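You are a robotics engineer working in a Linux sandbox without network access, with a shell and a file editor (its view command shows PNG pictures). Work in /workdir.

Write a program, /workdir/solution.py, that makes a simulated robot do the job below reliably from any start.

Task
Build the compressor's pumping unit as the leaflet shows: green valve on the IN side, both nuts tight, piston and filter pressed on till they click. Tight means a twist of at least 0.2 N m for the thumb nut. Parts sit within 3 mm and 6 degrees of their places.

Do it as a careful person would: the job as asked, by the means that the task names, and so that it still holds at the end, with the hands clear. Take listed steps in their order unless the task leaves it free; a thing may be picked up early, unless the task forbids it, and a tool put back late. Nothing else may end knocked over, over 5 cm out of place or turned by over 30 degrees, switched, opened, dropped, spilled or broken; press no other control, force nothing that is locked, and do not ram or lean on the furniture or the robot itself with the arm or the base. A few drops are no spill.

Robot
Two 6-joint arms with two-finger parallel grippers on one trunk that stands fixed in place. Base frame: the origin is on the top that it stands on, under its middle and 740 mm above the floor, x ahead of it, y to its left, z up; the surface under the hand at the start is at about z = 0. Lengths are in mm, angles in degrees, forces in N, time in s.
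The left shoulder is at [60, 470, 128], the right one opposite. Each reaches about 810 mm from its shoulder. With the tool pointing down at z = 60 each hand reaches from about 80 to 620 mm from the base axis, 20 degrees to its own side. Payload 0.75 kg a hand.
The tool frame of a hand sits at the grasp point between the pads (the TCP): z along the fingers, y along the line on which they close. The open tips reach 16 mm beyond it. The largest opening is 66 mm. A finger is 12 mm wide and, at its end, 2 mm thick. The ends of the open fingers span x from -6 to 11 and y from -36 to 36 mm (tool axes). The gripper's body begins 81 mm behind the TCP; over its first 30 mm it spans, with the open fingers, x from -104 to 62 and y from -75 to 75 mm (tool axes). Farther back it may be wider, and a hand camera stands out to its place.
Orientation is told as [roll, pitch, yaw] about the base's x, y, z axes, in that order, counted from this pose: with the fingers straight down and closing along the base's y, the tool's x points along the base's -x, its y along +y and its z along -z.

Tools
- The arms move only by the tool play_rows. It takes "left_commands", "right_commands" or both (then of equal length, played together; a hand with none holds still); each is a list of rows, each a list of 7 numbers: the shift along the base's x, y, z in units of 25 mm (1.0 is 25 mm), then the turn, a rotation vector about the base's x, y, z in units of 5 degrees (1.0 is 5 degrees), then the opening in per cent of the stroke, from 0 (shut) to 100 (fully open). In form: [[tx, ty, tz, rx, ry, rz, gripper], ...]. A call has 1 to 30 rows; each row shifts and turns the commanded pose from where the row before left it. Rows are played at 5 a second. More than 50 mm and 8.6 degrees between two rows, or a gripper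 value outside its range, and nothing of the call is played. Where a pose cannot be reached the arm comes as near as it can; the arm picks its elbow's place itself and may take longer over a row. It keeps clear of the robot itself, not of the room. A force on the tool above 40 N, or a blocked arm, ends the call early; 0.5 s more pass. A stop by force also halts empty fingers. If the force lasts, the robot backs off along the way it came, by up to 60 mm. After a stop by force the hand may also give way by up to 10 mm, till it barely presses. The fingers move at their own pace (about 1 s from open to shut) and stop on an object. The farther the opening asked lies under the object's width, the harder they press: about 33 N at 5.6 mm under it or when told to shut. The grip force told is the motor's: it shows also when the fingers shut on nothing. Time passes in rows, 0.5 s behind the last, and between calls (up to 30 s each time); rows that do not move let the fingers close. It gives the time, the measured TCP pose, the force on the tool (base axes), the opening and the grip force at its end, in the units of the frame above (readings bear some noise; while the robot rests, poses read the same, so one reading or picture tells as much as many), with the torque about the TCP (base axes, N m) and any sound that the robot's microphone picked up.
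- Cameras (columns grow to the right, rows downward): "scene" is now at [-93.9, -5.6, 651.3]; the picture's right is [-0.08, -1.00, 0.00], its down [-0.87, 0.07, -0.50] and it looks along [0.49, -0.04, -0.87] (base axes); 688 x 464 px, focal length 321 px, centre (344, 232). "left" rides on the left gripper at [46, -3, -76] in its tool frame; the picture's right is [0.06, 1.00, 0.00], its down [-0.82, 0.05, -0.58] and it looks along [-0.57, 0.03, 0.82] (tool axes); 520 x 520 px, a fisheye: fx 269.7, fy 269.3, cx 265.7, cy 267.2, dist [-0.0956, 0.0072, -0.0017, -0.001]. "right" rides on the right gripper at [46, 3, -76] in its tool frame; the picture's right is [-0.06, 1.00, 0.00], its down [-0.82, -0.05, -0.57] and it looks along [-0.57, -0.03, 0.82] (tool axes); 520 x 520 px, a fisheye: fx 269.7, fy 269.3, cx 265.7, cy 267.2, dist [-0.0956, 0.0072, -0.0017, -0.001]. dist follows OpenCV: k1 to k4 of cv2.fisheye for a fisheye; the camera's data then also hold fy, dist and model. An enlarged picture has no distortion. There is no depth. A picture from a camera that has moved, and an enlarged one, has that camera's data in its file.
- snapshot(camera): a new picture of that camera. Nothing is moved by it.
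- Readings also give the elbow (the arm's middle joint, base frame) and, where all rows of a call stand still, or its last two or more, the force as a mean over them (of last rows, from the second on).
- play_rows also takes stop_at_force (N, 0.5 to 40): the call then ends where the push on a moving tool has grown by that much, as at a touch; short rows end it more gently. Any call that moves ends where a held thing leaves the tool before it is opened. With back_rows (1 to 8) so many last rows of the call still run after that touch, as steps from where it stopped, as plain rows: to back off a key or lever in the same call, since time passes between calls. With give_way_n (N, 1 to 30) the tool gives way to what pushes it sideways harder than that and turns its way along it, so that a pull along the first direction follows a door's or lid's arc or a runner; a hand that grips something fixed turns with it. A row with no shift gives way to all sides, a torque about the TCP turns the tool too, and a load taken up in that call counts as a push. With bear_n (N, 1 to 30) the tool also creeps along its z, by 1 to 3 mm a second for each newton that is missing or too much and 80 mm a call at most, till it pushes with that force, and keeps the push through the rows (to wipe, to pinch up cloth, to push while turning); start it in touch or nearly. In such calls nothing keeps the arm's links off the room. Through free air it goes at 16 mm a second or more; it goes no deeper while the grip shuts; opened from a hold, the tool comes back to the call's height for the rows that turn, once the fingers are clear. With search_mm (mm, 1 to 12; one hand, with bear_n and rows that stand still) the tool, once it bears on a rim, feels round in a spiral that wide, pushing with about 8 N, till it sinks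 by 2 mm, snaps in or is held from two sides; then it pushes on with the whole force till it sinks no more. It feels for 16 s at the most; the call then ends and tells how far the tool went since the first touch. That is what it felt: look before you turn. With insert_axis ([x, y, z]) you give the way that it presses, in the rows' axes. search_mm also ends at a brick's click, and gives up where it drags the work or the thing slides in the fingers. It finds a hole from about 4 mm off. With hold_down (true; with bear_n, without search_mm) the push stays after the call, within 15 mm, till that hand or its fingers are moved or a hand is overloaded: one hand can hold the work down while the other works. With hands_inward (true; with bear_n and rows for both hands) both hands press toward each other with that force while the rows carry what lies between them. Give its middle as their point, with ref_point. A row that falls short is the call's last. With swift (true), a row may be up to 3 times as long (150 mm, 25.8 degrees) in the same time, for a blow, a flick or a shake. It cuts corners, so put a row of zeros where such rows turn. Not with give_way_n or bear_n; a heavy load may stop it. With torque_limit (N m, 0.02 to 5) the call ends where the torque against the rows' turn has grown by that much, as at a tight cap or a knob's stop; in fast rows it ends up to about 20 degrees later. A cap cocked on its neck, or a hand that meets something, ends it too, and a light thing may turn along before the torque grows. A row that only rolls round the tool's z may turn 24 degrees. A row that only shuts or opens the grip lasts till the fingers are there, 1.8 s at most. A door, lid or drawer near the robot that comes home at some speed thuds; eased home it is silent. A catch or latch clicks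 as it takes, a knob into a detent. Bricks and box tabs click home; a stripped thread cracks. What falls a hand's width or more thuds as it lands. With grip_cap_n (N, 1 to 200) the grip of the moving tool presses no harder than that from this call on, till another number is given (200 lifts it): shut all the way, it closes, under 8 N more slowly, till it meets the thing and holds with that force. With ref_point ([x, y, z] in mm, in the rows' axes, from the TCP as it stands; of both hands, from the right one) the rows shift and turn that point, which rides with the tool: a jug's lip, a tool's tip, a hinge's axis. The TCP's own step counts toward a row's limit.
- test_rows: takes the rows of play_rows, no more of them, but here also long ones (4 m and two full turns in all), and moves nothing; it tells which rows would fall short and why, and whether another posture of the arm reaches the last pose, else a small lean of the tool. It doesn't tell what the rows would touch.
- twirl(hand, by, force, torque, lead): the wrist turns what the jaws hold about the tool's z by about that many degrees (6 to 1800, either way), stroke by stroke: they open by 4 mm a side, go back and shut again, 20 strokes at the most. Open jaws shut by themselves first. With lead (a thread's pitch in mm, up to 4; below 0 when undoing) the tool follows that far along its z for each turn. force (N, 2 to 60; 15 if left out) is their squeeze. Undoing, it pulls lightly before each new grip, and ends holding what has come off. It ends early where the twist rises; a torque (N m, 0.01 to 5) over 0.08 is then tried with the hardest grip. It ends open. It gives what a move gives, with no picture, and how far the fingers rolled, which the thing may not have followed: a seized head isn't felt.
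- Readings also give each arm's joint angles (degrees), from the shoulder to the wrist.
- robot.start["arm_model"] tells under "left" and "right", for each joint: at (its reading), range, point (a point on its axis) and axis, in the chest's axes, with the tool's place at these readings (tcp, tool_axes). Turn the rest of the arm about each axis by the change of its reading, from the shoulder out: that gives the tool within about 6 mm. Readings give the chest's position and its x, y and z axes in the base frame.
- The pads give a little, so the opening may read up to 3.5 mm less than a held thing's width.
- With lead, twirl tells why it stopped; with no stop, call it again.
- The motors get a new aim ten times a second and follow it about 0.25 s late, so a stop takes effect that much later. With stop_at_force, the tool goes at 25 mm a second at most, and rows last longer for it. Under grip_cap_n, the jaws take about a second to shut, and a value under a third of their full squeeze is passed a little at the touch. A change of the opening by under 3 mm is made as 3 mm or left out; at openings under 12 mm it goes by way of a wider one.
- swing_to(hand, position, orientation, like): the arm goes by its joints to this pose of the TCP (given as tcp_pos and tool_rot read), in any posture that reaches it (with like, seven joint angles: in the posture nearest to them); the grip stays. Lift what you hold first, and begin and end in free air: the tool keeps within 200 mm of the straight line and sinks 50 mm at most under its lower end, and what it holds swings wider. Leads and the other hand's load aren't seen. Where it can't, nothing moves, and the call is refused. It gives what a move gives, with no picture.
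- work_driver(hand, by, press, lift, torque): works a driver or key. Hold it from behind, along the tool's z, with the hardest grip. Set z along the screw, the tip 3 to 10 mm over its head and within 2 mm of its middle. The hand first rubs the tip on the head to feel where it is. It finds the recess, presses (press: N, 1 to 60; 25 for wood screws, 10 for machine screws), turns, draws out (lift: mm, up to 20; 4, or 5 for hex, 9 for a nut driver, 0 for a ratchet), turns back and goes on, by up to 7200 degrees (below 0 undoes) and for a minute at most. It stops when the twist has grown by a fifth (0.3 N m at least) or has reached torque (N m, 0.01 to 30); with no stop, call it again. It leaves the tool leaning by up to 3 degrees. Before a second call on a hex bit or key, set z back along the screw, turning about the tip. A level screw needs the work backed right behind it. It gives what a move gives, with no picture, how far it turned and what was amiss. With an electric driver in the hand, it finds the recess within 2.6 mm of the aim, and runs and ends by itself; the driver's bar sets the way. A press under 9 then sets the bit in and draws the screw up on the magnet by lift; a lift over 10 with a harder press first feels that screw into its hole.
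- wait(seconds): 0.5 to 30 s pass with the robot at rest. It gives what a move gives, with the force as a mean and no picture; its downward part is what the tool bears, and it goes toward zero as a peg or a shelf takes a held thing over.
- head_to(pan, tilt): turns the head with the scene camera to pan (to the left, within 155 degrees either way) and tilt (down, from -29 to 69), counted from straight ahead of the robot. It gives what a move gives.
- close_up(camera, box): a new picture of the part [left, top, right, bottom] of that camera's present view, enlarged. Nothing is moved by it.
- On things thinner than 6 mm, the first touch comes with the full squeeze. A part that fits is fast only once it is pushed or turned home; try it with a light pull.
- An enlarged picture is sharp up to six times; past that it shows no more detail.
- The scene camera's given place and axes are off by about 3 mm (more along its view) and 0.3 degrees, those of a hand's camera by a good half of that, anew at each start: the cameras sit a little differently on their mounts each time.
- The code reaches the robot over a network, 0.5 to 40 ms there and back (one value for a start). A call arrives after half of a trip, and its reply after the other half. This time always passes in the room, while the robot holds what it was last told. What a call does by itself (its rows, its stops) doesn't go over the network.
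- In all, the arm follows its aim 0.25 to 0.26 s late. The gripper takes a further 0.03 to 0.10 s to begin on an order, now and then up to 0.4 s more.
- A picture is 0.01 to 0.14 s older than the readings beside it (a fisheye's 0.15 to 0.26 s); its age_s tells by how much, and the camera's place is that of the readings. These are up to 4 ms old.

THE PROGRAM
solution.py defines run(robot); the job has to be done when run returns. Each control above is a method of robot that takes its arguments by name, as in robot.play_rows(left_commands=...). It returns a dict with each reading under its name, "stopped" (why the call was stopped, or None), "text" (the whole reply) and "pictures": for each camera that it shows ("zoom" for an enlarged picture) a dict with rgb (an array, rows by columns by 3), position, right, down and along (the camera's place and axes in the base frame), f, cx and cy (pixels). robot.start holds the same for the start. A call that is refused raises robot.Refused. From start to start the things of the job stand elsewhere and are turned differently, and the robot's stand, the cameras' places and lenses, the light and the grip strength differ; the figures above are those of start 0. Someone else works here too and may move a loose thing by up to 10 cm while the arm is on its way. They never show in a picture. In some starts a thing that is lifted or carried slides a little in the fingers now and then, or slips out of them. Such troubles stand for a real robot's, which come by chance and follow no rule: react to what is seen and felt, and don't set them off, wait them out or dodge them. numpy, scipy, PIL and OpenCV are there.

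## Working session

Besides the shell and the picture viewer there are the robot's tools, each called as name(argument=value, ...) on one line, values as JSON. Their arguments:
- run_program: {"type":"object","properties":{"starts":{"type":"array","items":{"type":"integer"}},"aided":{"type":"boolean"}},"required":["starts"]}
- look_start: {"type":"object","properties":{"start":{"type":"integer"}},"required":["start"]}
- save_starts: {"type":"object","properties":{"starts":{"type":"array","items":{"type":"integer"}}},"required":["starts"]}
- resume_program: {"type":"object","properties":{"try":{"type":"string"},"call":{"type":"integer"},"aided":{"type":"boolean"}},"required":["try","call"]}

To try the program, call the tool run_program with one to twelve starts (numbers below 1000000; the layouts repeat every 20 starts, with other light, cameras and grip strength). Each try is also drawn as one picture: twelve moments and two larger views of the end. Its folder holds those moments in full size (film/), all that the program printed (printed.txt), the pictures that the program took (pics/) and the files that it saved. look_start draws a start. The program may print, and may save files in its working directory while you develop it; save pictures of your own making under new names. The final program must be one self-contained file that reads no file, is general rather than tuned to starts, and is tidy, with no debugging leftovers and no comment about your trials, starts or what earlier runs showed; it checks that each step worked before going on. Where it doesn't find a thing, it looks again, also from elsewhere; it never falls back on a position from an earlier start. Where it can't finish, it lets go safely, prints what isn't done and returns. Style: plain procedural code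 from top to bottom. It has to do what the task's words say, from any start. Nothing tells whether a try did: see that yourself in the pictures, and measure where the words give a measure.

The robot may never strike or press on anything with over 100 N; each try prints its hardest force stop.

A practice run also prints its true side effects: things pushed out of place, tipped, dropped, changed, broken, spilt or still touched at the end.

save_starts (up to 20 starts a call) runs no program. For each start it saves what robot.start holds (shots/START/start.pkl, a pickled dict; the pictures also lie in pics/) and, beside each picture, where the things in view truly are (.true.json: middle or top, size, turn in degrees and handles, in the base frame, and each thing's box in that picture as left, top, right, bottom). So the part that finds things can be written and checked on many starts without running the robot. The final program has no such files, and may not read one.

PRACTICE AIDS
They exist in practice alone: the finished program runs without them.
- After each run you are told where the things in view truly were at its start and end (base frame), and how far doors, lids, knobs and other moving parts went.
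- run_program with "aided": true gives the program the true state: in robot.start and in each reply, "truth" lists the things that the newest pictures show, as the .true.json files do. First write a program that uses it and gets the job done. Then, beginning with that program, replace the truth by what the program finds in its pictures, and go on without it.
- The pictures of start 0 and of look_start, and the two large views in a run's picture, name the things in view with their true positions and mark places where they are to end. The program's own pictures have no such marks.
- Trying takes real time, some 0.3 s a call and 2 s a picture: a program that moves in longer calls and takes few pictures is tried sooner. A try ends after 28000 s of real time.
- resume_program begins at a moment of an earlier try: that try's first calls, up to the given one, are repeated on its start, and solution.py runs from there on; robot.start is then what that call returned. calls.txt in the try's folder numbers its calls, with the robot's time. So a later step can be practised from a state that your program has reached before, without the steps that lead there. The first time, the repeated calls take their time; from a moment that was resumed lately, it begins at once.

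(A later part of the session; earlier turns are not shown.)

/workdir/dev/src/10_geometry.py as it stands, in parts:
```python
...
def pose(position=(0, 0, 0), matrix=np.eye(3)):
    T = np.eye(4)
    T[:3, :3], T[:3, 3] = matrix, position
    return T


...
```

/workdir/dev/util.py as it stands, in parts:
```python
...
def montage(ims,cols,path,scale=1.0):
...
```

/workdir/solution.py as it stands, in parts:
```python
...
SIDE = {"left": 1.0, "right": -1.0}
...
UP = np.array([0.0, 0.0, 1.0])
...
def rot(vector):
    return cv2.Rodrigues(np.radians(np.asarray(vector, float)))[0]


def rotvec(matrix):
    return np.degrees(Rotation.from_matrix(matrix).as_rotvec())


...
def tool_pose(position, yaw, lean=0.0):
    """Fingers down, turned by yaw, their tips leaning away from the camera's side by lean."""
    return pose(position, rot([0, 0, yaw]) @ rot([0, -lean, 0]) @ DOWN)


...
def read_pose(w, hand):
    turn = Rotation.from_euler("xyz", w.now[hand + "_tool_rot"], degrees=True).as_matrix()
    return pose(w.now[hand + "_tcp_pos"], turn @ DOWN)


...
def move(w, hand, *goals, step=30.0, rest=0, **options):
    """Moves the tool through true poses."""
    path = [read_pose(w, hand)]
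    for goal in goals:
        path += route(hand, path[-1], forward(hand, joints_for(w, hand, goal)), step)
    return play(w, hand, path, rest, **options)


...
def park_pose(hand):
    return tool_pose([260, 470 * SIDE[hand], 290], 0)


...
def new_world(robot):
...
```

```bash
cd /workdir; cat dev/src/40_shapes.py dev/src/50_edges.py dev/src/55_calibrate.py dev/exp4.py dev/lib.py dev/bundle.py dev/util.py
```

```text
# ---------------------------------------------------------------- shapes
# A part's frame stands at the middle of its foot, z up, x along its length. A shape has
# solids (convex, as planes), rims (edges that show in pictures) and round walls.

STUD_X, STUD_TOP, DECK, ROD_TOP, POCKET_X = 34.0, 162.0, 60.0, 86.0, 11.5
BLOCK = (36.0, 18.0)


def contour(radius, z, x=0.0, straight=(0.0, 0.0), corners=48):
    """A closed polygon: a circle, or a rectangle with round corners."""
    a = (np.arange(corners + 1) + 0.5) * 2 * np.pi / corners
    ring = np.column_stack([np.cos(a), np.sin(a)])
    return np.column_stack([radius * ring + np.sign(ring) * straight + [x, 0], np.full(len(a), z)])


def trace(polygon, count=None):
    """Evenly spaced points along a polygon, each followed by its direction."""
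    along = np.r_[0, np.cumsum(norm(np.diff(polygon, axis=0), axis=1))]
    count = count or int(np.clip(along[-1] / 1.5, 16, 90))
    marks = (np.arange(count) + 0.5) / count * along[-1]
    before, at, after = (np.column_stack([np.interp(marks + d, along, c) for c in np.transpose(polygon)])
                         for d in (-0.3, 0, 0.3))
    return np.hstack([at, unit(after - before)])


def rim(radius, z, x=0.0, straight=(0.0, 0.0)):
    return trace(contour(radius, z, x, straight))


def pair(radius, z, x=STUD_X):
    return np.vstack([rim(radius, z, -x), rim(radius, z, x)])


def hull(points):
    """The planes of a convex solid, as rows of outward normal and offset."""
    return np.unique(ConvexHull(points).equations.round(5), axis=0)


def prism(radius, low, high, x=0.0, straight=(0.0, 0.0)):
    return hull(np.vstack([contour(radius, z, x, straight, 20) for z in (low, high)]))


def shape(height, width, solids, rims, walls=(), length=None):
    return SimpleNamespace(height=height, width=width, length=length or width, solids=solids,
                           rims=np.vstack(rims), walls=walls, round=length is None)


def cylinder(radius, height, rims):
    return shape(height, 2 * radius, [prism(radius, 0, height)], rims + [rim(radius, 0.8)],
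                 [(radius, 1, height - 1.5, 0)])


def block(height, rims, solids=(), walls=()):
    return shape(height, 52.0, [prism(8, 0, height, straight=BLOCK), *solids],
                 rims + [rim(8, 0.6, straight=BLOCK)], walls, length=88.0)


VALVE = cylinder(8, 20, [rim(2, 20), rim(5.5, 20), rim(7, 20), rim(8, 19)])
SHAPES = {
    "crankcase": shape(DECK, 100.0,
                       [prism(8, 0, 8, straight=(67, 42)), prism(14, 0, DECK, straight=(46, 24)),
                        prism(5, 50, ROD_TOP), prism(3, 50, STUD_TOP, -STUD_X), prism(3, 50, STUD_TOP, STUD_X),
                        hull([[x, y, z] for x in (-15, 15) for y in (30, 70) for z in (18, 50)])],
                       [rim(13, DECK, straight=(46, 24)), rim(20.6, DECK), rim(3.6, ROD_TOP), pair(2.0, STUD_TOP),
                        rim(7.5, 7, straight=(67, 42))],
                       [(5, DECK, ROD_TOP - 3, 0), (3, DECK, STUD_TOP - 2, -STUD_X), (3, DECK, STUD_TOP - 2, STUD_X)],
                       length=150.0),
    "piston": cylinder(15.5, 28, [rim(14.3, 28), rim(15.5, 26.8)]),
    "liner": cylinder(19, 50, [rim(16, 48.8), rim(17.1, 50), rim(18, 50), rim(19, 49)]),
    "finned cylinder": block(46, [rim(7.5, 46, straight=BLOCK), rim(20.8, 46), rim(19.5, 44.7), pair(5.1, 46),
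                                  pair(3.6, 44.5)]),
    "valve plate": block(10, [rim(7.4, 10, straight=BLOCK), pair(9.2, 10, POCKET_X), pair(4.6, 10)]),
    "green valve": VALVE,
    "red valve": VALVE,
    "head": block(24, [rim(6.5, 24, straight=BLOCK), rim(8, 22.5, straight=BLOCK), pair(4.8, 24), pair(3.6, 22.8),
                       rim(3.7, 36), rim(4.6, 36), rim(6, 24.1)], [prism(6, 20, 36)], [(6, 24, 34, 0)]),
    "spacer": cylinder(8, 8, [rim(4.55, 8), rim(7.4, 8), rim(8, 7.4)]),
    "nut": cylinder(13, 13, [rim(3.3, 12), rim(4.4, 13), rim(12.4, 13), rim(13, 12.4)]),
    "filter": cylinder(15.5, 44, [rim(13.5, 44), rim(15.5, 42), rim(15.2, 14), rim(15.2, 36)]),
}

# A finger's cross-sections in the tool's frame: z, x from and to, and y from and to beyond the opening.
FINGER = [(16.0, -1.8, 8.1, 0.0, 2.15), (-38.0, -21.2, 21.1, 5.4, 19.4), (-81.0, -26.0, 31.0, 6.0, 24.0)]


def finger_corners(section, opening, side):
    z, *span = section
    return [[x, side * (opening / 2 + y), z] for x in span[:2] for y in span[2:]]


def finger_solids(opening):
    return [hull(finger_corners(a, opening, side) + finger_corners(b, opening, side))
            for side in (-1, 1) for a, b in zip(FINGER, FINGER[1:])]


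def placed_solids(solids, T):
    return [planes @ inv(T) for planes in solids]


def depth_inside(points, solids):
    """How deep each point lies in the solids; below zero it is outside by about that much."""
    if not solids:
        return np.full(len(points), -1e3)
    return np.max([-(points @ planes[:, :3].T + planes[:, 3]).max(1) for planes in solids], axis=0)


def hidden(points, eye, solids, grow):
    """Which points the solids, grown by so much, hide from the eye."""
    out = np.zeros(len(points), bool)
    for planes in solids:
        here = points @ planes[:, :3].T + planes[:, 3] - grow
        there = planes[:, :3] @ eye + planes[:, 3] - grow
        t = here / (here - there + 1e-12)
        enter = np.where(here > 0, np.where(there > 0, 2.0, t), 0.0).max(1)
        leave = np.where((here <= 0) & (there > 0), t, 1.0).min(1)
        out |= (leave - enter) * norm(eye - points, axis=1) > (3.0 if grow < 0 else 0.0)
    return out


# ---------------------------------------------------------------- fitting shapes to a picture's edges


def visible_edges(view, things, blockers=()):
    """Points and directions of the edges of (shape, pose) pairs that the view shows."""
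    eye, edges, solids = view.pose[:3, 3], [], []
    for part, T in things:
        lines, local_eye = [part.rims], apply(inv(T), eye)
        for radius, low, high, x in part.walls:
            dx, dy = local_eye[:2] - [x, 0]
            spread = np.arccos(min(1.0, radius / np.hypot(dx, dy)))
            for a in np.arctan2(dy, dx) + np.array([-spread, spread]) if spread > 0.8 else []:
                ends = np.array([[x + radius * np.cos(a), radius * np.sin(a), z] for z in (low, high)])
                lines.append(trace(ends, int(np.clip((high - low) / 3, 3, 25))))
        lines = np.vstack(lines)
        edges.append(np.hstack([apply(T, lines[:, :3]), lines[:, 3:] @ T[:3, :3].T]))
        solids += placed_solids(part.solids, T)
    edges = np.vstack(edges)
    blockers = list(blockers) + (placed_solids(finger_solids(view.opening), view.tool) if view.hand else [])
    points = edges[:, :3]
    clear = ~hidden(points, eye, solids, -0.4) & ~hidden(points, eye, blockers, 1.0)
    return edges[clear & in_picture(view, project(view, points), 6)]


def edge_profiles(view, edges, frame, reach):
    """Edge strength across each edge, by half pixels, and how a screw in the frame moves the edge."""
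    if not hasattr(view, "smooth"):
        image = view.rgb.astype(np.float32)
        view.smooth, view.level = blur(image, 0.9), blur(image.mean(2), 3) + 15
    points = edges[:, :3]
    pixels = project(view, points)
    along = unit(project(view, points + 0.1 * edges[:, 3:]) - pixels)
    across = along[:, ::-1] * [1, -1]
    slope = np.column_stack([
        ((project(view, apply(frame @ screw(0.05 * k) @ inv(frame), points)) - pixels) * across).sum(1) / 0.05
        for k in np.eye(6)])
    offsets = np.arange(-2 * reach - 1, 2 * reach + 2) / 2
    grid = (pixels[:, None] + offsets[:, None] * across[:, None]).astype(np.float32)
    colour = np.mean([cv2.remap(view.smooth, grid + np.float32(d * along[:, None]), None, cv2.INTER_LINEAR,
                                borderMode=cv2.BORDER_REPLICATE) for d in (-1.5, 0, 1.5)], axis=0)
    level = cv2.remap(view.level, grid, None, cv2.INTER_LINEAR, borderMode=cv2.BORDER_REPLICATE)
    return norm(colour[:, 2:] - colour[:, :-2], axis=2) / level[:, 1:-1], slope


def edge_peaks(strength):
    """The strength, from 0 to 1, of the local peaks in each profile, and where they lie in pixels."""
    before, at, after = strength[:, :-2], strength[:, 1:-1], strength[:, 2:]
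    peak = np.where((at > before) & (at >= after), np.clip((at - 0.025) / 0.1, 0, 1) ** 0.5, 0)
    middle = at.shape[1] // 2
    return peak, (np.arange(at.shape[1]) - middle + np.clip(peak_offset(before, at, after), -1, 1)) / 2


def fit_edges(view, edges, frame, spread):
    """Moves the edges by a screw in the frame, of about this spread, till they lie on the picture's.

    Returns the motion and the share of the edges that the picture confirms."""
    if len(edges) < 20:
        return np.eye(4), 0.0
    spread, x = np.asarray(spread, float) + 1e-6, np.zeros(6)
    scale = np.median(norm(project(view, edges[:, :3] + view.pose[:3, 0]) - project(view, edges[:, :3]), axis=1))
    rows, random = np.arange(len(edges)), np.random.default_rng(0)

    def measure(reach):
        T = frame @ screw(x) @ inv(frame)
        moved = np.hstack([apply(T, edges[:, :3]), edges[:, 3:] @ T[:3, :3].T])
        strength, slope = edge_profiles(view, moved, frame, reach)
        return *edge_peaks(strength), slope

    widest = np.percentile(norm(measure(2)[2] * spread, axis=1), 90)
    for share, softness in ((1.3, 0.3), (0.5, 0.22), (0.2, 0.15)):
        peak, _, slope = measure(int(np.clip(3 * share * widest, 6, 90)))
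        sigma = 2 * max(softness * scale, 0.12 * share * widest, 0.8)
        field = np.minimum(gaussian_filter1d(peak, sigma, mode="constant") * sigma * 2.5, 1.0)
        trials = np.vstack([np.zeros(6), random.normal(size=(2500, 6)) * spread * share])
        index = np.rint(2 * trials @ slope.T).astype(int) + field.shape[1] // 2
        score = field[rows, np.clip(index, 0, field.shape[1] - 1)].mean(1)
        x = x + trials[np.argmax(score - 0.004 * (((x + trials) / spread) ** 2).sum(1))]
    for gate in np.maximum(np.array([0.5, 0.35, 0.25, 0.2, 0.2]) * scale, [2.0, 1.5, 1.2, 1.0, 1.0]):
        peak, where, slope = measure(int(3 * gate) + 2)
        pull = peak * np.exp(-0.5 * (where / gate) ** 2)
        best = pull.argmax(1)
        weight, miss = pull[rows, best], where[rows, best]
        normal = slope.T * weight / (2 * gate) ** 2
        x = x + np.linalg.solve(normal @ slope + np.diag(spread ** -2), normal @ miss - x / spread ** 2)
    return frame @ screw(x) @ inv(frame), float(np.mean(weight > 0.25))


# ---------------------------------------------------------------- calibration

TOUR = [((280, 330, 200), 0, 0), ((290, 150, 230), -90, 20), ((170, 210, 200), -150, 0),
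        ((230, 70, 230), -60, -10), ((250, 260, 130), 20, 0)]


def park_pose(hand):
    return tool_pose([260, 470 * SIDE[hand], 290], 0)


def measure_mount(w, hand):
    """Finds the camera's place on the hand from the outline of the open fingers."""
    edges = []
    for side in (-1, 1):
        tip, root = (np.array(finger_corners(section, w.now[hand + "_opening"], side)) for section in FINGER[:2])
        upper = tip + 0.55 * (root - tip)
        edges += [trace([upper[3], tip[3]], 25), trace([tip[2], tip[0]], 14), trace([tip[0], upper[0]], 25)]
    edges = np.vstack(edges)
    view = close_up(w, hand, apply(true_pose(w, hand), edges[edges[:, 2] > 2, :3]), 8)
    view.pose = inv(view.tool) @ view.pose
    motion, share = fit_edges(view, edges[in_picture(view, project(view, edges[:, :3]), 6)], np.eye(4),
                              [2, 2, 3, 0, 0, 0])
    if share > 0.85:
        w.mount[hand] = w.error[hand][12:15] - motion[:3, 3] @ view.pose[:3, :3]


def calibrate(w):
    """Maps the bench, then has each hand look at it from several postures. Returns the map's tiles."""
    for hand in SIDE:
        move(w, hand, park_pose(hand))
    call(w, "head_to", pan=0, tilt=62)
    tiles = bench_tiles(w)
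    w.grain = grain(flatten(tiles))
    for hand, s in SIDE.items():
        for (x, y, z), yaw, lean in TOUR:
            move(w, hand, tool_pose([x, s * y, z], s * yaw, lean), rest=2)
            sight(w, hand)
            if hand not in w.mount and len(w.sightings[hand]) >= 3:
                measure_mount(w, hand)
        move(w, hand, shifted(true_pose(w, hand), 100 * UP), park_pose(hand))
    fit_head_camera(w, tiles)
    return tiles


def new_world(robot):
    w = SimpleNamespace(robot=robot, now=robot.start, opening={hand: STROKE for hand in SIDE},
                        error={"left": np.zeros(18), "right": np.zeros(18), "scene": np.zeros(6)},
                        sightings={hand: [] for hand in SIDE}, mount={}, camera_on_tool={}, wide={})
    for camera, picture in robot.start["pictures"].items():
        w.wide[camera] = view_of(w, camera, picture)
    return w


import pickle
def run(robot):
    np.set_printoptions(precision=2,suppress=True,linewidth=160)
    w=new_world(robot); V=[]
    truth={t['name']:t for t in robot.start['truth']}
    tiles=calibrate(w); print(w.mount,w.error)
    def via(h,T):
        C=true_pose(w,h); z=max(C[2,3],T[2,3],215)
        move(w,h,shifted(C,UP*(z-C[2,3])),shifted(T,UP*(z-T[2,3]+10)),T,rest=2)
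    for h in SIDE:
        s=SIDE[h]
        names=['cylinder liner','finned cylinder','piston','valve plate','pump crankcase'] if s>0 else ['cylinder head','intake filter']
        for n in names:
            t=truth[n]; c=np.array(t['centre']); top=t['foot_top_z'][1]
            rad=max(t['size'][:2])*0.55+2 if n!='intake filter' else 28
            box=np.array([[c[0]+rad*np.cos(a),c[1]+rad*np.sin(a),z] for a in np.arange(8)*np.pi/4 for z in (0,top)])
            views=((0,20),(-70,0),(-130,70),(40,70))
            if n=='pump crankcase':
                views=((0,20),(-90,10),(-130,70),(-40,110),(20,90)); box=[[c[0]-10+a,c[1]+b,zz] for a,b,zz in [(i*50,j*75,0) for i in(-1,1) for j in(-1,1)]+[(0,38,165),(0,-38,165)]]
            for k,(yaw,back) in enumerate(views):
                d=rot([0,0,yaw*s])@[1,0,0]
                T=tool_pose(np.r_[c[:2],max(top+35,80)]-d*(back-20),yaw*s,0)
                if inverse(h,T)[2]<25 or (n!='pump crankcase' and norm(T[:2,3]-truth['pump crankcase']['centre'][:2])<150): print('skip',n,yaw); continue
                if k==0: via(h,T)
                else: move(w,h,T,rest=2)
                wide=sight(w,h)
                z=close_up(w,h,box); V.append((n,h,z,wide,w.sightings[h][-1].found if w.sightings[h][-1].view is wide else None))
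        via(h,park_pose(h))
    pickle.dump((V,w.error,tiles,truth),open('log.pkl','wb'))
import glob as _g
for _f in sorted(_g.glob('/workdir/dev/src/[1-9]*.py')): exec(compile(open(_f).read(),_f,'exec'))
import pickle,glob,sys,json,os
from util import montage,loadpic
np.set_printoptions(precision=2,suppress=True,linewidth=170)
def draw(view,edges,T=np.eye(4),col=(255,0,255),im=None,gamma=0.65):
    if im is None: im=np.ascontiguousarray((255*(view.rgb/255.)**gamma).astype(np.uint8))
    for p in project(view,apply(T,edges[:,:3])): cv2.circle(im,(int(p[0]*16),int(p[1]*16)),14,col,-1,cv2.LINE_AA,4)
    return im
from lib import *
def bundle(views,make,x0,sig,gates=(6,4,3,2,1.5,1.2,1.2),verbose=True):
    """make(x,k) -> (edges all, mask or None) for view k"""
    x=np.array(x0,float); sig=np.array(sig,float)
    for gate in gates:
        H=np.diag(sig**-2.); g=-(x-x0)/sig**2; qs=[]
        for k,v in enumerate(views):
            e,m=make(x,k,True); e=e[m]
            st,_=edge_profiles(v,e,np.eye(4),int(3*gate)+2); peak,where=edge_peaks(st)
            pull=peak*np.exp(-.5*(where/gate)**2); b=pull.argmax(1); r=np.arange(len(e)); wt,miss=pull[r,b],where[r,b]
            px=project(v,e[:,:3]); al=unit(project(v,e[:,:3]+.1*e[:,3:])-px); ac=al[:,::-1]*[1,-1]
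            J=np.column_stack([((project(v,make(x+d*0.02,k,False)[0][m][:,:3])-px)*ac).sum(1)/0.02 for d in np.eye(len(x))])
            N=J.T*wt/(2*gate)**2; H+=N@J; g+=N@miss; qs.append(np.mean(wt>.25))
        x=x+np.linalg.solve(H,g)
    return x,np.sqrt(np.diag(inv(H))),np.array(qs)
import numpy as np, json, pickle, cv2, glob, os
from PIL import Image
from scipy.spatial.transform import Rotation as Rot
from scipy.optimize import least_squares
def loadpic(path):
    p=json.load(open(path.replace('.png','.json')))
    p={k:(np.array(v) if isinstance(v,list) else v) for k,v in p.items()}
    p['rgb']=np.array(Image.open(path).convert('RGB'))
    return p
def camT(p):
    R=np.stack([p['right'],p['down'],p['along']],1).astype(float)
    u,_,v=np.linalg.svd(R); T=np.eye(4); T[:3,:3]=u@v; T[:3,3]=p['position']; return T
def proj(p,T,X):
    Y=(np.asarray(X,float)-T[:3,3])@T[:3,:3]
    if p.get('model')=='fisheye':
        r=np.hypot(Y[...,0],Y[...,1])+1e-9; th=np.arctan2(r,Y[...,2]); k=p['dist']; t2=th*th
        d=th*(1+t2*(k[0]+t2*(k[1]+t2*(k[2]+t2*k[3]))))/r
        return np.stack([p['f']*Y[...,0]*d+p['cx'],p['fy']*Y[...,1]*d+p['cy']],-1)
    return np.stack([p['f']*Y[...,0]/Y[...,2]+p['cx'],p['f']*Y[...,1]/Y[...,2]+p['cy']],-1)
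R0=np.diag([-1.,1,-1])
def toolT(r,h):
    T=np.eye(4); T[:3,:3]=Rot.from_euler('xyz',r[h+'_tool_rot'],degrees=True).as_matrix()@R0; T[:3,3]=r[h+'_tcp_pos']; return T
def montage(ims,cols,path,scale=1.0):
    ims=[np.array(Image.open(i).convert('RGB')) if isinstance(i,str) else i for i in ims]
    if scale!=1: ims=[cv2.resize(i,None,fx=scale,fy=scale,interpolation=cv2.INTER_AREA) for i in ims]
    h=max(i.shape[0] for i in ims); w=max(i.shape[1] for i in ims); rows=(len(ims)+cols-1)//cols
    W=np.zeros((rows*h,cols*w,3),np.uint8)
    for k,i in enumerate(ims):
        if i.ndim==2: i=np.dstack([i]*3)
        W[(k//cols)*h:(k//cols)*h+i.shape[0],(k%cols)*w:(k%cols)*w+i.shape[1]]=i
    Image.fromarray(W).save(path)
def corners(t):
    s=np.array(t['size'])/2
    c=np.array([[a,b,d] for a in(-1,1) for b in(-1,1) for d in(-1,1)])*s
    return c@Rot.from_euler('z',t['yaw'],degrees=True).as_matrix().T+t['centre']
def pose_from_boxes(p,things):
    T0=camT(p); H,W=p['rgb'].shape[:2]
    th=[t for t in things if t['tilt']==0 and 'box' in t and t['name'] not in('leaflet',) and min(t['box'])>1 and t['box'][2]<W-2 and t['box'][3]<H-2 and max(t['size'])<100]
    def mk(x):
        T=T0.copy(); T[:3,:3]=Rot.from_rotvec(np.radians(x[3:])).as_matrix()@T0[:3,:3]; T[:3,3]+=x[:3]; return T
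    def f(x):
        T=mk(x); o=[]
        for t in th:
            u=proj(p,T,corners(t)); b=np.r_[u.min(0),u.max(0)]-t['box']
            o+=[(b[0]+b[2])/2,(b[1]+b[3])/2]
        return np.r_[o,x[:3]*0.01,x[3:]*0.01]
    s=least_squares(f,np.zeros(6),loss='soft_l1')
    return s.x,np.sqrt(np.mean(s.fun[:-6]**2)) if th else 0,len(th)
```

View /workdir/start0/pics/000_scene.png

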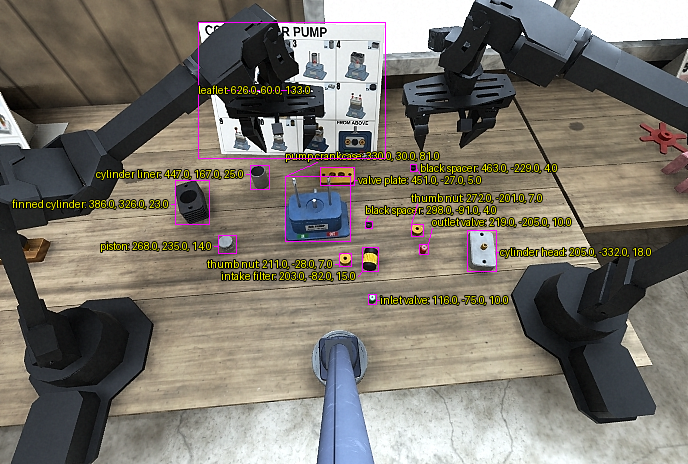

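```bash
cd /workdir/dev; cat > t1.py <<'E'
from lib import *
V,err,tiles,truth=pickle.load(open('../runs/010_start2/log.pkl','rb'))
for k,(n,h,z,wide,found) in enumerate(V): print(k,n,h,z.rgb.shape,found is not None, z.pose[:3,3])
for t in truth.values(): print(t['name'],t['centre'],t['size'],t['yaw'],t['tilt'])
montage([ (255*(v[2].rgb/255.)**.65).astype(np.uint8) for v in V if v[0] in('pump crankcase','cylinder head','intake filter')],4,'/tmp/m.png',0.55)
E
python3 t1.py; cat ../runs/010_start2/printed.txt | head -20; tail -3 ../runs/010_start2/calls.txt
```

```text
0 cylinder liner left (520, 520, 3) True [441.71 388.26 159.89]
1 cylinder liner left (520, 520, 3) True [474.79 417.9  155.86]
2 cylinder liner left (520, 520, 3) True [548.65 465.63 157.92]
3 cylinder liner left (520, 520, 3) True [421.61 329.91 154.96]
4 finned cylinder left (520, 520, 3) True [344.77 203.28 163.34]
5 finned cylinder left (520, 520, 3) True [379.54 231.11 152.82]
6 finned cylinder left (520, 520, 3) True [451.78 277.22 148.31]
7 piston left (520, 520, 3) True [142.14 309.09 167.89]
8 piston left (520, 520, 3) True [173.6  338.91 152.22]
9 piston left (520, 520, 3) True [246.15 384.42 154.92]
10 piston left (520, 520, 3) True [114.25 253.83 154.63]
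11 valve plate left (520, 520, 3) True [106.39 155.88 153.73]
12 pump crankcase left (520, 520, 3) True [106.1  154.9  169.81]
13 pump crankcase left (520, 520, 3) True [280.21 110.7  275.51]
14 pump crankcase left (520, 520, 3) True [342.16 150.94 265.03]
15 pump crankcase left (520, 520, 3) True [173.92 164.35 276.77]
16 pump crankcase left (520, 520, 3) True [168.97  41.17 272.4 ]
17 cylinder head right (520, 520, 3) True [  92.62 -136.64  376.52]
18 cylinder head right (520, 520, 3) True [  92.39 -136.24  376.43]
19 cylinder head right (520, 520, 3) True [  92.12 -136.06  375.48]
20 cylinder head right (520, 520, 3) True [  92.09 -135.98  375.12]
21 intake filter right (520, 520, 3) True [  92.34 -135.98  374.96]
22 intake filter right (520, 520, 3) True [  92.27 -136.29  374.84]
23 intake filter right (520, 520, 3) True [  92.35 -136.27  374.32]
24 intake filter right (520, 520, 3) True [  92.41 -136.23  374.22]
cylinder liner [488.0, 392.0, 25.0] [38.0, 38.0, 50.0] -88.0 0
finned cylinder [390.0, 205.0, 23.0] [88.0, 52.0, 46.0] -82.0 0
valve plate [153.0, 148.0, 5.0] [88.0, 52.0, 10.0] 59.0 0
inlet valve [413.0, -306.0, 10.0] [16.0, 16.0, 20.0] -2.0 0
outlet valve [193.0, -193.0, 10.0] [16.0, 16.0, 20.0] 13.0 0
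cylinder head [83.0, -112.0, 18.0] [88.0, 52.0, 36.0] -165.0 0
black spacer [352.0, -62.0, 4.0] [16.0, 16.0, 8.0] -128.0 0
piston [185.0, 313.0, 14.0] [31.0, 31.0, 28.0] -134.0 0
thumb nut [334.0, -200.0, 7.0] [26.0, 26.0, 13.0] 130.0 0
intake filter [94.0, 28.0, 15.0] [31.0, 31.0, 44.0] 36.0 89
pump crankcase [280.0, 80.0, 81.0] [150.0, 120.0, 162.0] -90.0 0
leaflet [574.0, -41.0, 133.0] [420.0, 193.0, 265.0] -87.0 0
{'left': array([0.15, 0.36, 1.58]), 'right': array([-0.34,  0.9 ,  0.13])} {'left': array([-1.3 ,  0.04,  0.13,  1.3 ,  1.38,  0.06,  3.95,  0.04,  1.44, -0.04,  0.02, -0.42,  0.15,  0.35,  1.58, -0.07,  0.14, -0.23]), 'right': array([-0.13,  0.14,  0.14,  1.51, -2.29, -0.02, -1.92, -0.42,  0.93,  0.  , -0.16, -0.26, -0.34,  0.91,  0.14, -0.08,  0.12, -0.19]), 'scene': array([-1.05,  0.21, -0.48, -0.03, -0.19,  0.24])}
skip finned cylinder 40
skip valve plate 0
skip valve plate -70
skip valve plate -130
109 148.4 s snapshot
110 149.4 s close_up
111 154.0 s play_rows
```

```bash
cd /workdir; sed -n 78,112p runs/010_start2/calls.txt; cat runs/010_start2/printed.txt | tail; ls runs/010_start2 runs/010_start2/film; python3 -c "
import pickle
d=pickle.load(open('shots/2/start.pkl','rb')); print(d.keys()); print(d['text'][:1500])"
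```

```text
78 117.4 s snapshot
79 118.2 s close_up
80 121.5 s play_rows
81 121.5 s snapshot
82 122.4 s close_up
83 125.1 s play_rows
84 125.1 s snapshot
85 126.0 s close_up
86 131.9 s play_rows
87 136.1 s play_rows
88 136.1 s snapshot
89 137.0 s close_up
90 137.7 s play_rows
91 137.7 s snapshot
92 138.7 s close_up
93 139.4 s play_rows
94 139.4 s snapshot
95 140.4 s close_up
96 141.2 s play_rows
97 141.2 s snapshot
98 142.2 s close_up
99 143.1 s play_rows
100 143.2 s snapshot
101 144.1 s close_up
102 144.8 s play_rows
103 144.9 s snapshot
104 145.9 s close_up
105 146.6 s play_rows
106 146.6 s snapshot
107 147.7 s close_up
108 148.4 s play_rows
109 148.4 s snapshot
110 149.4 s close_up
111 154.0 s play_rows
{'left': array([0.15, 0.36, 1.58]), 'right': array([-0.34,  0.9 ,  0.13])} {'left': array([-1.3 ,  0.04,  0.13,  1.3 ,  1.38,  0.06,  3.95,  0.04,  1.44, -0.04,  0.02, -0.42,  0.15,  0.35,  1.58, -0.07,  0.14, -0.23]), 'right': array([-0.13,  0.14,  0.14,  1.51, -2.29, -0.02, -1.92, -0.42,  0.93,  0.  , -0.16, -0.26, -0.34,  0.91,  0.14, -0.08,  0.12, -0.19]), 'scene': array([-1.05,  0.21, -0.48, -0.03, -0.19,  0.24])}
skip finned cylinder 40
skip valve plate 0
skip valve plate -70
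skip valve plate -130
runs/010_start2:
calls.txt
film
film.png
log.pkl
pics
printed.txt
solution.py

runs/010_start2/film:
00_0s.png
01_8s.png
02_23s.png
03_38s.png
04_54s.png
05_67s.png
06_78s.png
07_92s.png
08_105s.png
09_122s.png
10_139s.png
11_154s.png
dict_keys(['stopped', 'text', 'clock', 'left_tcp_pos', 'left_tool_rot', 'left_ft_force', 'left_ft_torque', 'left_opening', 'left_grip_force', 'left_joint angles', 'left_elbow', 'right_tcp_pos', 'right_tool_rot', 'right_ft_force', 'right_ft_torque', 'right_opening', 'right_grip_force', 'right_joint angles', 'right_elbow', 'chest position', 'chest axes', 'head pan, tilt', 'pictures', 'arm_model'])
clock: 0.0
left_tcp_pos: [339.8, 92.6, 234.1]
left_tool_rot: [0.7, 0.6, -0.3]
left_ft_force: [-0.5, -0.6, 0.4]
left_ft_torque: [0.03, 0.06, -0.02]
left_opening: 65.9
left_grip_force: 0.0
left_joint angles: [53.4, 24.5, 0.0, 54.4, 0.1, 102.0, 53.0]
left_elbow: [166.1, 327.0, 375.9]
right_tcp_pos: [357.3, -215.0, 235.0]
right_tool_rot: [-0.6, 0.6, 0.2]
right_ft_force: [0.3, 0.0, -0.2]
right_ft_torque: [-0.05, 0.05, -0.01]
right_opening: 65.9
right_grip_force: 0.0
right_joint angles: [40.6, 6.9, 0.0, 80.1, 0.0, 93.9, 40.4]
right_elbow: [132.0, -407.8, 419.1]
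chest position: [0.0, 0.0, 128.0]
chest axes: [[1.0, 0.0004, 0.0], [-0.0004, 1.0, 0.0], [0.0, 0.0, 1.0]]
head pan, tilt: [9.3, 57.3]
```

View /workdir/runs/010_start2/film.png

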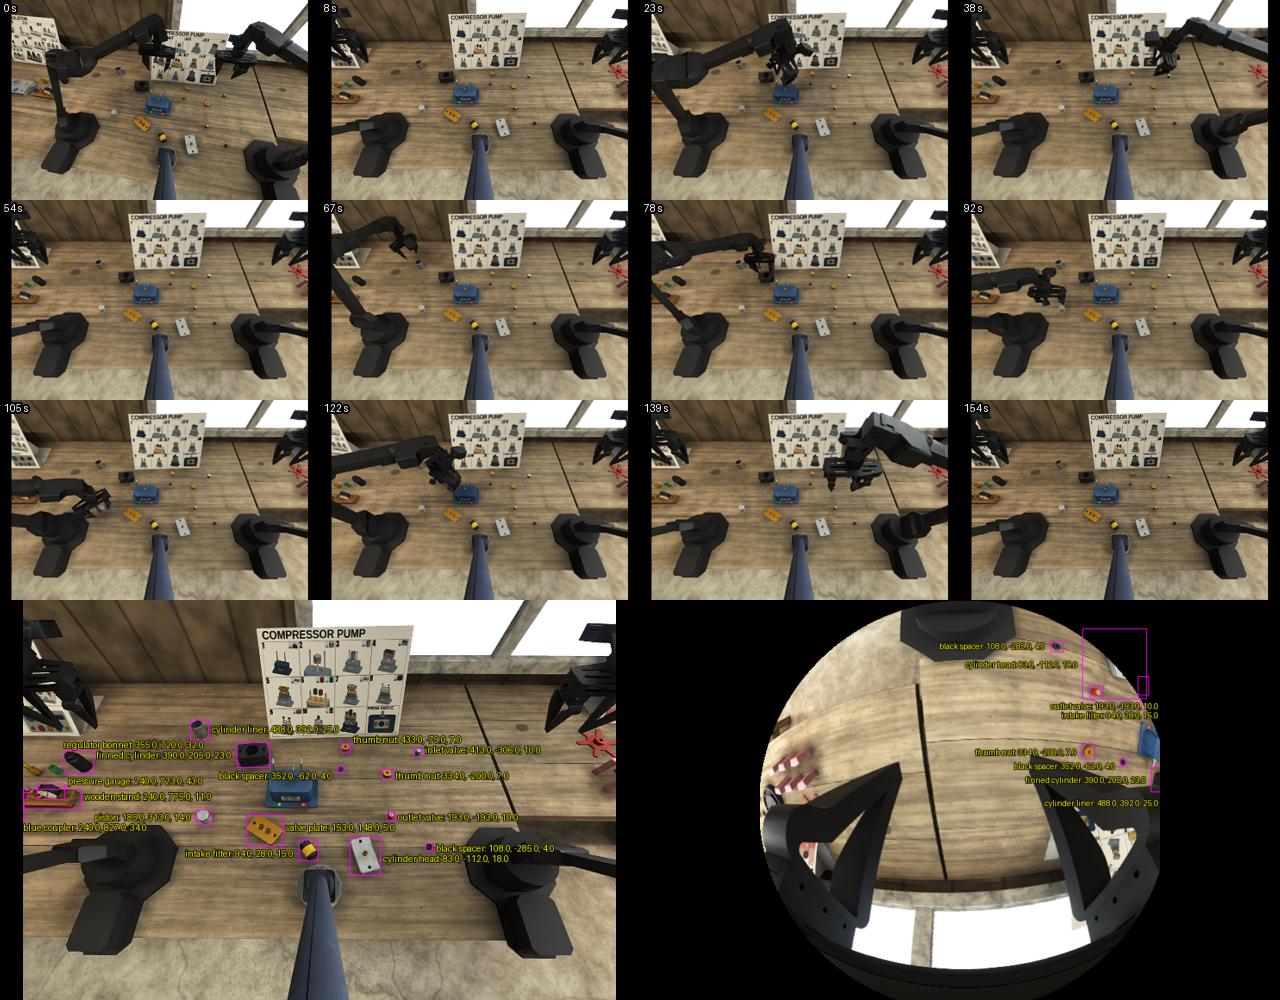

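```bash
cd /workdir; cat > dev/exp5.py <<'E'
def run(robot):
    np.set_printoptions(precision=1,suppress=True,linewidth=160)
    w=new_world(robot)
    for hand in SIDE: move(w,hand,park_pose(hand))
    h='right'
    def test(*goals):
        path=[read_pose(w,h)]+list(goals)
        rows=[[float(v) for v in [*(B[:3, 3] - A[:3, 3]) / 25, *rotvec(B[:3, :3] @ A[:3, :3].T) / 5, 100]] for A,B in zip(path,path[1:])]
        return robot.test_rows(right_commands=rows)
    r=test(tool_pose([200,-200,230],0),tool_pose([83,-112,230],0),tool_pose([83,-112,80],0)); print({k:v for k,v in r.items() if k!='pictures'})
    r=test(tool_pose([200,-200,80],0),tool_pose([83,-112,20],0)); print({k:v for k,v in r.items() if k!='pictures'})
    r=test(tool_pose([200,-200,80],90),tool_pose([83,-112,20],90)); print(r['text'])
    r=test(tool_pose([200,-200,80],90),tool_pose([94,28,20],90)); print(r['text'])
    r=test(tool_pose([200,-200,80],90),tool_pose([200,-200,20],90)); print(r['text'])
    r=move(w,h,tool_pose([83,-112,230],0)); print(r['text'])
    r=move(w,h,tool_pose([83,-112,80],0)); print(r['text'])
    r=move(w,h,tool_pose([200,-200,230],0)); print(r['text'])
E
cat dev/src/[1-9]*.py dev/exp5.py > solution.py
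```

```text
(no output)
```

run_program(starts=[2], aided=true)

```text
start 2: the program ran to its end; ended at 13 s after 10 calls; force stops 0; side effects: none; picture: runs/011_start2/film.png
truly, at the start (base frame, mm): cylinder liner middle [488.0, 392.0, 25.0], turned -88.0 degrees; finned cylinder middle [390.0, 205.0, 23.0], turned -82.0 degrees; valve plate middle [153.0, 148.0, 5.0], turned 59.0 degrees; inlet valve middle [413.0, -306.0, 10.0], turned -2.0 degrees; outlet valve middle [193.0, -193.0, 10.0], turned 13.0 degrees; cylinder head middle [83.0, -112.0, 18.0], turned -165.0 degrees; black spacer middle [108.0, -285.0, 4.0], turned -126.0 degrees; black spacer middle [352.0, -62.0, 4.0], turned -128.0 degrees; piston middle [185.0, 313.0, 14.0], turned -134.0 degrees; thumb nut middle [433.0, -79.0, 7.0], turned 150.0 degrees; thumb nut middle [334.0, -200.0, 7.0], turned 130.0 degrees; intake filter middle [94.0, 28.0, 15.0], turned 36.0 degrees; pump crankcase middle [280.0, 80.0, 81.0], turned -90.0 degrees; leaflet middle [574.0, -41.0, 133.0], turned -87.0 degrees
truly, at the end (base frame, mm): cylinder liner middle [488.0, 392.0, 25.0], turned -88.0 degrees; finned cylinder middle [390.0, 205.0, 23.0], turned -82.0 degrees; valve plate middle [153.0, 148.0, 5.0], turned 59.0 degrees; inlet valve middle [413.0, -306.0, 10.0], turned -2.0 degrees; outlet valve middle [193.0, -193.0, 10.0], turned 13.0 degrees; cylinder head middle [83.0, -112.0, 18.0], turned -165.0 degrees; black spacer middle [108.0, -285.0, 4.0], turned -126.0 degrees; black spacer middle [352.0, -62.0, 4.0], turned -128.0 degrees; piston middle [185.0, 313.0, 14.0], turned -134.0 degrees; thumb nut middle [433.0, -79.0, 7.0], turned 150.0 degrees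; thumb nut middle [334.0, -200.0, 7.0], turned 130.0 degrees; intake filter middle [94.0, 28.0, 15.0], turned 36.0 degrees; pump crankcase middle [280.0, 80.0, 81.0], turned -90.0 degrees; pressure gauge middle [240.0, 723.0, 43.0], turned -90.0 degrees; regulator bonnet middle [355.0, 720.0, 32.0], turned -90.0 degrees; wooden stand middle [240.0, 775.0, 11.0], turned -90.0 degrees
[-0.7, 0.1, -0.1]
left_ft_force: [3.2, -0.5, 1.9]
left_ft_torque: [0.04, -0.09, 0.01]
left_opening: 65.9
left_grip_force: 0.0
left_joint angles: [-0.7, -28.0, 0.0, 103.7, 0.7, 104.5, -0.6]
left_elbow: [-28.0, 469.0, 421.1]
right_tcp_pos: [138.5, -144.8, 234.7]
right_tool_rot: [-0.7, -0.1, -0.1]
right_ft_force: [-1.0, -5.3, -2.3]
right_ft_torque: [-0.21, 0.15, -0.01]
right_opening: 65.9
right_grip_force: 0.1
right_joint angles: [76.5, -4.3, 0.0, 93.8, -0.2, 91.2, 76.6]
right_elbow: [68.9, -434.1, 431.9]
right hand out of reach, approached as far as the arm can: row 17 (row 17: the arm would meet the robot's body; short by 8.0 mm and 0.0 degrees)
right joints allow a turn about the tool's z of: [90.0, -250.0]
chest position: [0.0, 0.0, 128.0]
chest axes: [[1.0, 0.0, 0.0], [0.0, 1.0, 0.0], [0.0, 0.0, 1.0]]
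head pan, tilt: [9.3, 57.3]
clock: 11.6
left_tcp_pos: [261.8, 469.7, 295.0]
left_tool_rot: [-0.7, 0.1, -0.1]
left_ft_force: [2.5, -0.7, 1.6]
left_ft_torque: [0.01, -0.13, 0.03]
left_opening: 65.9
left_grip_force: 0.0
left_joint angles: [-0.7, -28.0, 0.0, 103.7, 0.7, 104.5, -0.6]
left_elbow: [-28.0, 469.0, 421.1]
right_tcp_pos: [138.7, -144.3, 234.8]
right_tool_rot: [-0.6, -0.1, -0.2]
right_ft_force: [-0.9, -5.2, -1.4]
right_ft_torque: [-0.23, 0.1, 0.0]
right_opening: 65.9
right_grip_force: 0.0
right_joint angles: [76.5, -4.3, 0.0, 93.8, -0.2, 91.1, 76.7]
right_elbow: [68.9, -434.1, 431.9]
right hand out of reach, approached as far as the arm can: row 1 (row 1: the arm would meet the robot's body; short by 27.0 mm and 0.0 degrees)
right joints allow a turn about the tool's z of: [90.0, -70.0]
chest position: [0.0, 0.0, 128.0]
chest axes: [[1.0, 0.0, 0.0], [0.0, 1.0, 0.0], [0.0, 0.0, 1.0]]
head pan, tilt: [9.3, 57.3]
clock: 12.8
left_tcp_pos: [261.7, 469.8, 295.0]
left_tool_rot: [-0.7, 0.1, 0.0]
left_ft_force: [2.6, -1.1, 0.9]
left_ft_torque: [0.02, -0.12, 0.03]
left_opening: 65.9
left_grip_force: 0.0
left_joint angles: [-0.7, -28.0, 0.0, 103.8, 0.7, 104.5, -0.6]
left_elbow: [-28.0, 469.0, 421.1]
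right_tcp_pos: [199.6, -195.3, 228.0]
right_tool_rot: [-0.4, -0.1, 0.4]
right_ft_force: [2.1, 6.1, 3.7]
right_ft_torque: [-0.18, 0.08, 0.0]
right_opening: 65.9
right_grip_force: 0.0
right_joint angles: [63.2, -9.5, 0.0, 100.6, -0.3, 89.2, 62.8]
right_elbow: [64.0, -461.8, 434.1]
right joints allow a turn about the tool's z of: [110.0, -230.0]
chest position: [0.0, 0.0, 128.0]
chest axes: [[1.0, 0.0, 0.0], [0.0, 1.0, 0.0], [0.0, 0.0, 1.0]]
head pan, tilt: [9.3, 57.3]
```

```bash
cd /workdir; head -c 5000 runs/011_start2/printed.txt
```

```text
{'stopped': None, 'text': "right hand would fall short: row 2, 3 (row 2: the arm would meet the robot's body; short by 70.0 mm and 0.0 degrees; no clear posture reaches the last pose from here; it does with the tool turned by [0.0, 30.0, 0.0] degrees about the base axes)", 'right hand would fall short': "row 2, 3 (row 2: the arm would meet the robot's body; short by 70.0 mm and 0.0 degrees; no clear posture reaches the last pose from here; it does with the tool turned by [0.0, 30.0, 0.0] degrees about the base axes)", 'truth': [{'name': 'cylinder liner', 'centre': [488.0, 392.0, 25.0], 'size': [38.0, 38.0, 50.0], 'yaw': -88.0, 'tilt': 0, 'foot_top_z': [0.0, 50.0]}, {'name': 'finned cylinder', 'centre': [390.0, 205.0, 23.0], 'size': [88.0, 52.0, 46.0], 'yaw': -82.0, 'tilt': 0, 'foot_top_z': [0.0, 46.0]}, {'name': 'valve plate', 'centre': [153.0, 148.0, 5.0], 'size': [88.0, 52.0, 10.0], 'yaw': 59.0, 'tilt': 0, 'foot_top_z': [0.0, 10.0]}, {'name': 'inlet valve', 'centre': [413.0, -306.0, 10.0], 'size': [16.0, 16.0, 20.0], 'yaw': -2.0, 'tilt': 0, 'foot_top_z': [0.0, 20.0]}, {'name': 'outlet valve', 'centre': [193.0, -193.0, 10.0], 'size': [16.0, 16.0, 20.0], 'yaw': 13.0, 'tilt': 0, 'foot_top_z': [0.0, 20.0]}, {'name': 'cylinder head',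 'centre': [83.0, -112.0, 18.0], 'size': [88.0, 52.0, 36.0], 'yaw': -165.0, 'tilt': 0, 'foot_top_z': [0.0, 36.0]}, {'name': 'black spacer', 'centre': [108.0, -285.0, 4.0], 'size': [16.0, 16.0, 8.0], 'yaw': -126.0, 'tilt': 0, 'foot_top_z': [0.0, 8.0]}, {'name': 'black spacer', 'centre': [352.0, -62.0, 4.0], 'size': [16.0, 16.0, 8.0], 'yaw': -128.0, 'tilt': 0, 'foot_top_z': [0.0, 8.0]}, {'name': 'piston', 'centre': [185.0, 313.0, 14.0], 'size': [31.0, 31.0, 28.0], 'yaw': -134.0, 'tilt': 0, 'foot_top_z': [0.0, 28.0]}, {'name': 'thumb nut', 'centre': [433.0, -79.0, 7.0], 'size': [26.0, 26.0, 13.0], 'yaw': 150.0, 'tilt': 0, 'foot_top_z': [0.0, 13.0]}, {'name': 'thumb nut', 'centre': [334.0, -200.0, 7.0], 'size': [26.0, 26.0, 13.0], 'yaw': 130.0, 'tilt': 0, 'foot_top_z': [0.0, 13.0]}, {'name': 'intake filter', 'centre': [94.0, 28.0, 15.0], 'size': [31.0, 31.0, 44.0], 'yaw': 36.0, 'tilt': 89, 'foot_top_z': [0.0, 31.0]}, {'name': 'pressure gauge', 'centre': [240.0, 723.0, 43.0], 'size': [42.0, 22.0, 69.0], 'yaw': -90.0, 'tilt': 0, 'foot_top_z': [8.0, 77.0]}, {'name': 'regulator bonnet', 'centre': [355.0, 720.0, 32.0], 'size': [38.0, 38.0, 64.0], 'yaw': -90.0, 'tilt': 0, 'foot_top_z': [0.0, 64.0]}, {'name': 'wooden stand', 'centre': [240.0, 775.0, 11.0], 'size': [160.0, 50.0, 22.0], 'yaw': -90.0, 'tilt': 0, 'foot_top_z': [0.0, 22.0]}, {'name': 'blue coupler', 'centre': [240.0, 827.0, 34.0], 'size': [22.0, 22.0, 52.0], 'yaw': -90.0, 'tilt': 0, 'foot_top_z': [8.0, 60.0]}]}
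{'stopped': None, 'text': "right hand would fall short: row 2 (row 2: the arm would meet the robot's body; short by 76.0 mm and 0.0 degrees; no clear posture reaches the last pose from here; it does with the tool turned by [0.0, 30.0, 0.0] degrees about the base axes)", 'right hand would fall short': "row 2 (row 2: the arm would meet the robot's body; short by 76.0 mm and 0.0 degrees; no clear posture reaches the last pose from here; it does with the tool turned by [0.0, 30.0, 0.0] degrees about the base axes)", 'truth': [{'name': 'cylinder liner', 'centre': [488.0, 392.0, 25.0], 'size': [38.0, 38.0, 50.0], 'yaw': -88.0, 'tilt': 0, 'foot_top_z': [0.0, 50.0]}, {'name': 'finned cylinder', 'centre': [390.0, 205.0, 23.0], 'size': [88.0, 52.0, 46.0], 'yaw': -82.0, 'tilt': 0, 'foot_top_z': [0.0, 46.0]}, {'name': 'valve plate', 'centre': [153.0, 148.0, 5.0], 'size': [88.0, 52.0, 10.0], 'yaw': 59.0, 'tilt': 0, 'foot_top_z': [0.0, 10.0]}, {'name': 'inlet valve', 'centre': [413.0, -306.0, 10.0], 'size': [16.0, 16.0, 20.0], 'yaw': -2.0, 'tilt': 0, 'foot_top_z': [0.0, 20.0]}, {'name': 'outlet valve', 'centre': [193.0, -193.0, 10.0], 'size': [16.0, 16.0, 20.0], 'yaw': 13.0, 'tilt': 0, 'foot_top_z': [0.0, 20.0]}, {'name': 'cylinder head', 'centre': [83.0, -112.0, 18.0], 'size': [88.0, 52.0, 36.0], 'yaw': -165.0, 'tilt': 0, 'foot_top_z': [0.0, 36.0]}, {'name': 'black spacer', 'centre': [108.0, -285.0, 4.0], 'size': [16.0, 16.0, 8.0], 'yaw': -126.0, 'tilt': 0, 'foot_top_z': [0.0, 8.0]}, {'name': 'black spacer', 'centre': [352.0, -62.0, 4.0], 'size': [16.0, 16.0, 8.0], 'yaw': -128.0, 'tilt': 0, 'foot_top_z': [0.0, 8.0]}, {'name': 'piston', 'centre': [185.0, 313.0, 14.0], 'size': [31.0, 31.0, 28.0], 'yaw': -134.0, 'tilt': 0, 'foot_top_z': [0.0, 28.0]}, {'name': 'thumb nut', 'centre': [433.0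, -79.0, 7.0], 'size': [26.0, 26.0, 13.0], 'yaw': 150.0, 'tilt': 0, 'foot_top_z': [0.0, 13.0]}, {'name': 'thumb nut', 'centre': [334.0, -200.0, 7.0], 'size': [26.0, 26.0, 13.0], 'yaw': 130.0, 'tilt': 0, 'foot_top_z': [0.0, 13.0]}, {'name': 'intake filter', 'centre': [94.0, 28.0, 15.0], 'size': [31.0, 31.0, 44.0], 'yaw': 36.0, 'tilt': 89, 'foot_top_z': [0.0, 31.0]}, {'name': 'pressure gauge', 'centre': [240.0, 723.0, 43.0], 'size': [42.0, 22.0, 69.0], 'yaw'
```

```bash
cd /workdir
cat > dev/exp6.py <<'E'
import pickle,re
def run(robot):
    np.set_printoptions(precision=1,suppress=True,linewidth=160)
    w=new_world(robot)
    for hand in SIDE: move(w,hand,park_pose(hand))
    h='right'
    def test(*goals):
        path=[read_pose(w,h)]+list(goals)
        rows=[[float(v) for v in [*(B[:3, 3] - A[:3, 3]) / 25, *rotvec(B[:3, :3] @ A[:3, :3].T) / 5, 100]] for A,B in zip(path,path[1:])]
        return robot.test_rows(right_commands=rows)['text']
    out=[]
    for z,lean in ((20,0),(200,0),(20,30)):
      for az in (-100,-70,-40,-10,20):
        for yaw in (-60,-30,0,30,60,90,120,150,180,210):
            d=rot([0,0,az])@[1,0,0]
            A=tool_pose(d*270+z*UP,yaw,lean); B=tool_pose(d*10+z*UP,yaw,lean)
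            t=test(tool_pose([260,-300,200],yaw/2),A,B); out.append((z,lean,az,yaw,t))
    pickle.dump(out,open('log.pkl','wb'))
E
cat dev/src/[1-9]*.py dev/exp6.py > solution.py
```

```text
(no output)
```

run_program(starts=[2])

```text
start 2: the program ran to its end; ended at 10 s after 152 calls; force stops 0; side effects: none; picture: runs/012_start2/film.png
truly, at the start (base frame, mm): cylinder liner middle [488.0, 392.0, 25.0], turned -88.0 degrees; finned cylinder middle [390.0, 205.0, 23.0], turned -82.0 degrees; valve plate middle [153.0, 148.0, 5.0], turned 59.0 degrees; inlet valve middle [413.0, -306.0, 10.0], turned -2.0 degrees; outlet valve middle [193.0, -193.0, 10.0], turned 13.0 degrees; cylinder head middle [83.0, -112.0, 18.0], turned -165.0 degrees; black spacer middle [108.0, -285.0, 4.0], turned -126.0 degrees; black spacer middle [352.0, -62.0, 4.0], turned -128.0 degrees; piston middle [185.0, 313.0, 14.0], turned -134.0 degrees; thumb nut middle [433.0, -79.0, 7.0], turned 150.0 degrees; thumb nut middle [334.0, -200.0, 7.0], turned 130.0 degrees; intake filter middle [94.0, 28.0, 15.0], turned 36.0 degrees; pump crankcase middle [280.0, 80.0, 81.0], turned -90.0 degrees; leaflet middle [574.0, -41.0, 133.0], turned -87.0 degrees
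truly, at the end (base frame, mm): cylinder liner middle [488.0, 392.0, 25.0], turned -88.0 degrees; finned cylinder middle [390.0, 205.0, 23.0], turned -82.0 degrees; valve plate middle [153.0, 148.0, 5.0], turned 59.0 degrees; inlet valve middle [413.0, -306.0, 10.0], turned -2.0 degrees; outlet valve middle [193.0, -193.0, 10.0], turned 13.0 degrees; cylinder head middle [83.0, -112.0, 18.0], turned -165.0 degrees; black spacer middle [108.0, -285.0, 4.0], turned -126.0 degrees; black spacer middle [352.0, -62.0, 4.0], turned -128.0 degrees; piston middle [185.0, 313.0, 14.0], turned -134.0 degrees; thumb nut middle [433.0, -79.0, 7.0], turned 150.0 degrees; thumb nut middle [334.0, -200.0, 7.0], turned 130.0 degrees; intake filter middle [94.0, 28.0, 15.0], turned 36.0 degrees; pressure gauge middle [240.0, 723.0, 43.0], turned -90.0 degrees; regulator bonnet middle [355.0, 720.0, 32.0], turned -90.0 degrees; wooden stand middle [240.0, 775.0, 11.0], turned -90.0 degrees; blue coupler middle [240.0, 827.0, 34.0], turned -90.0 degrees
```

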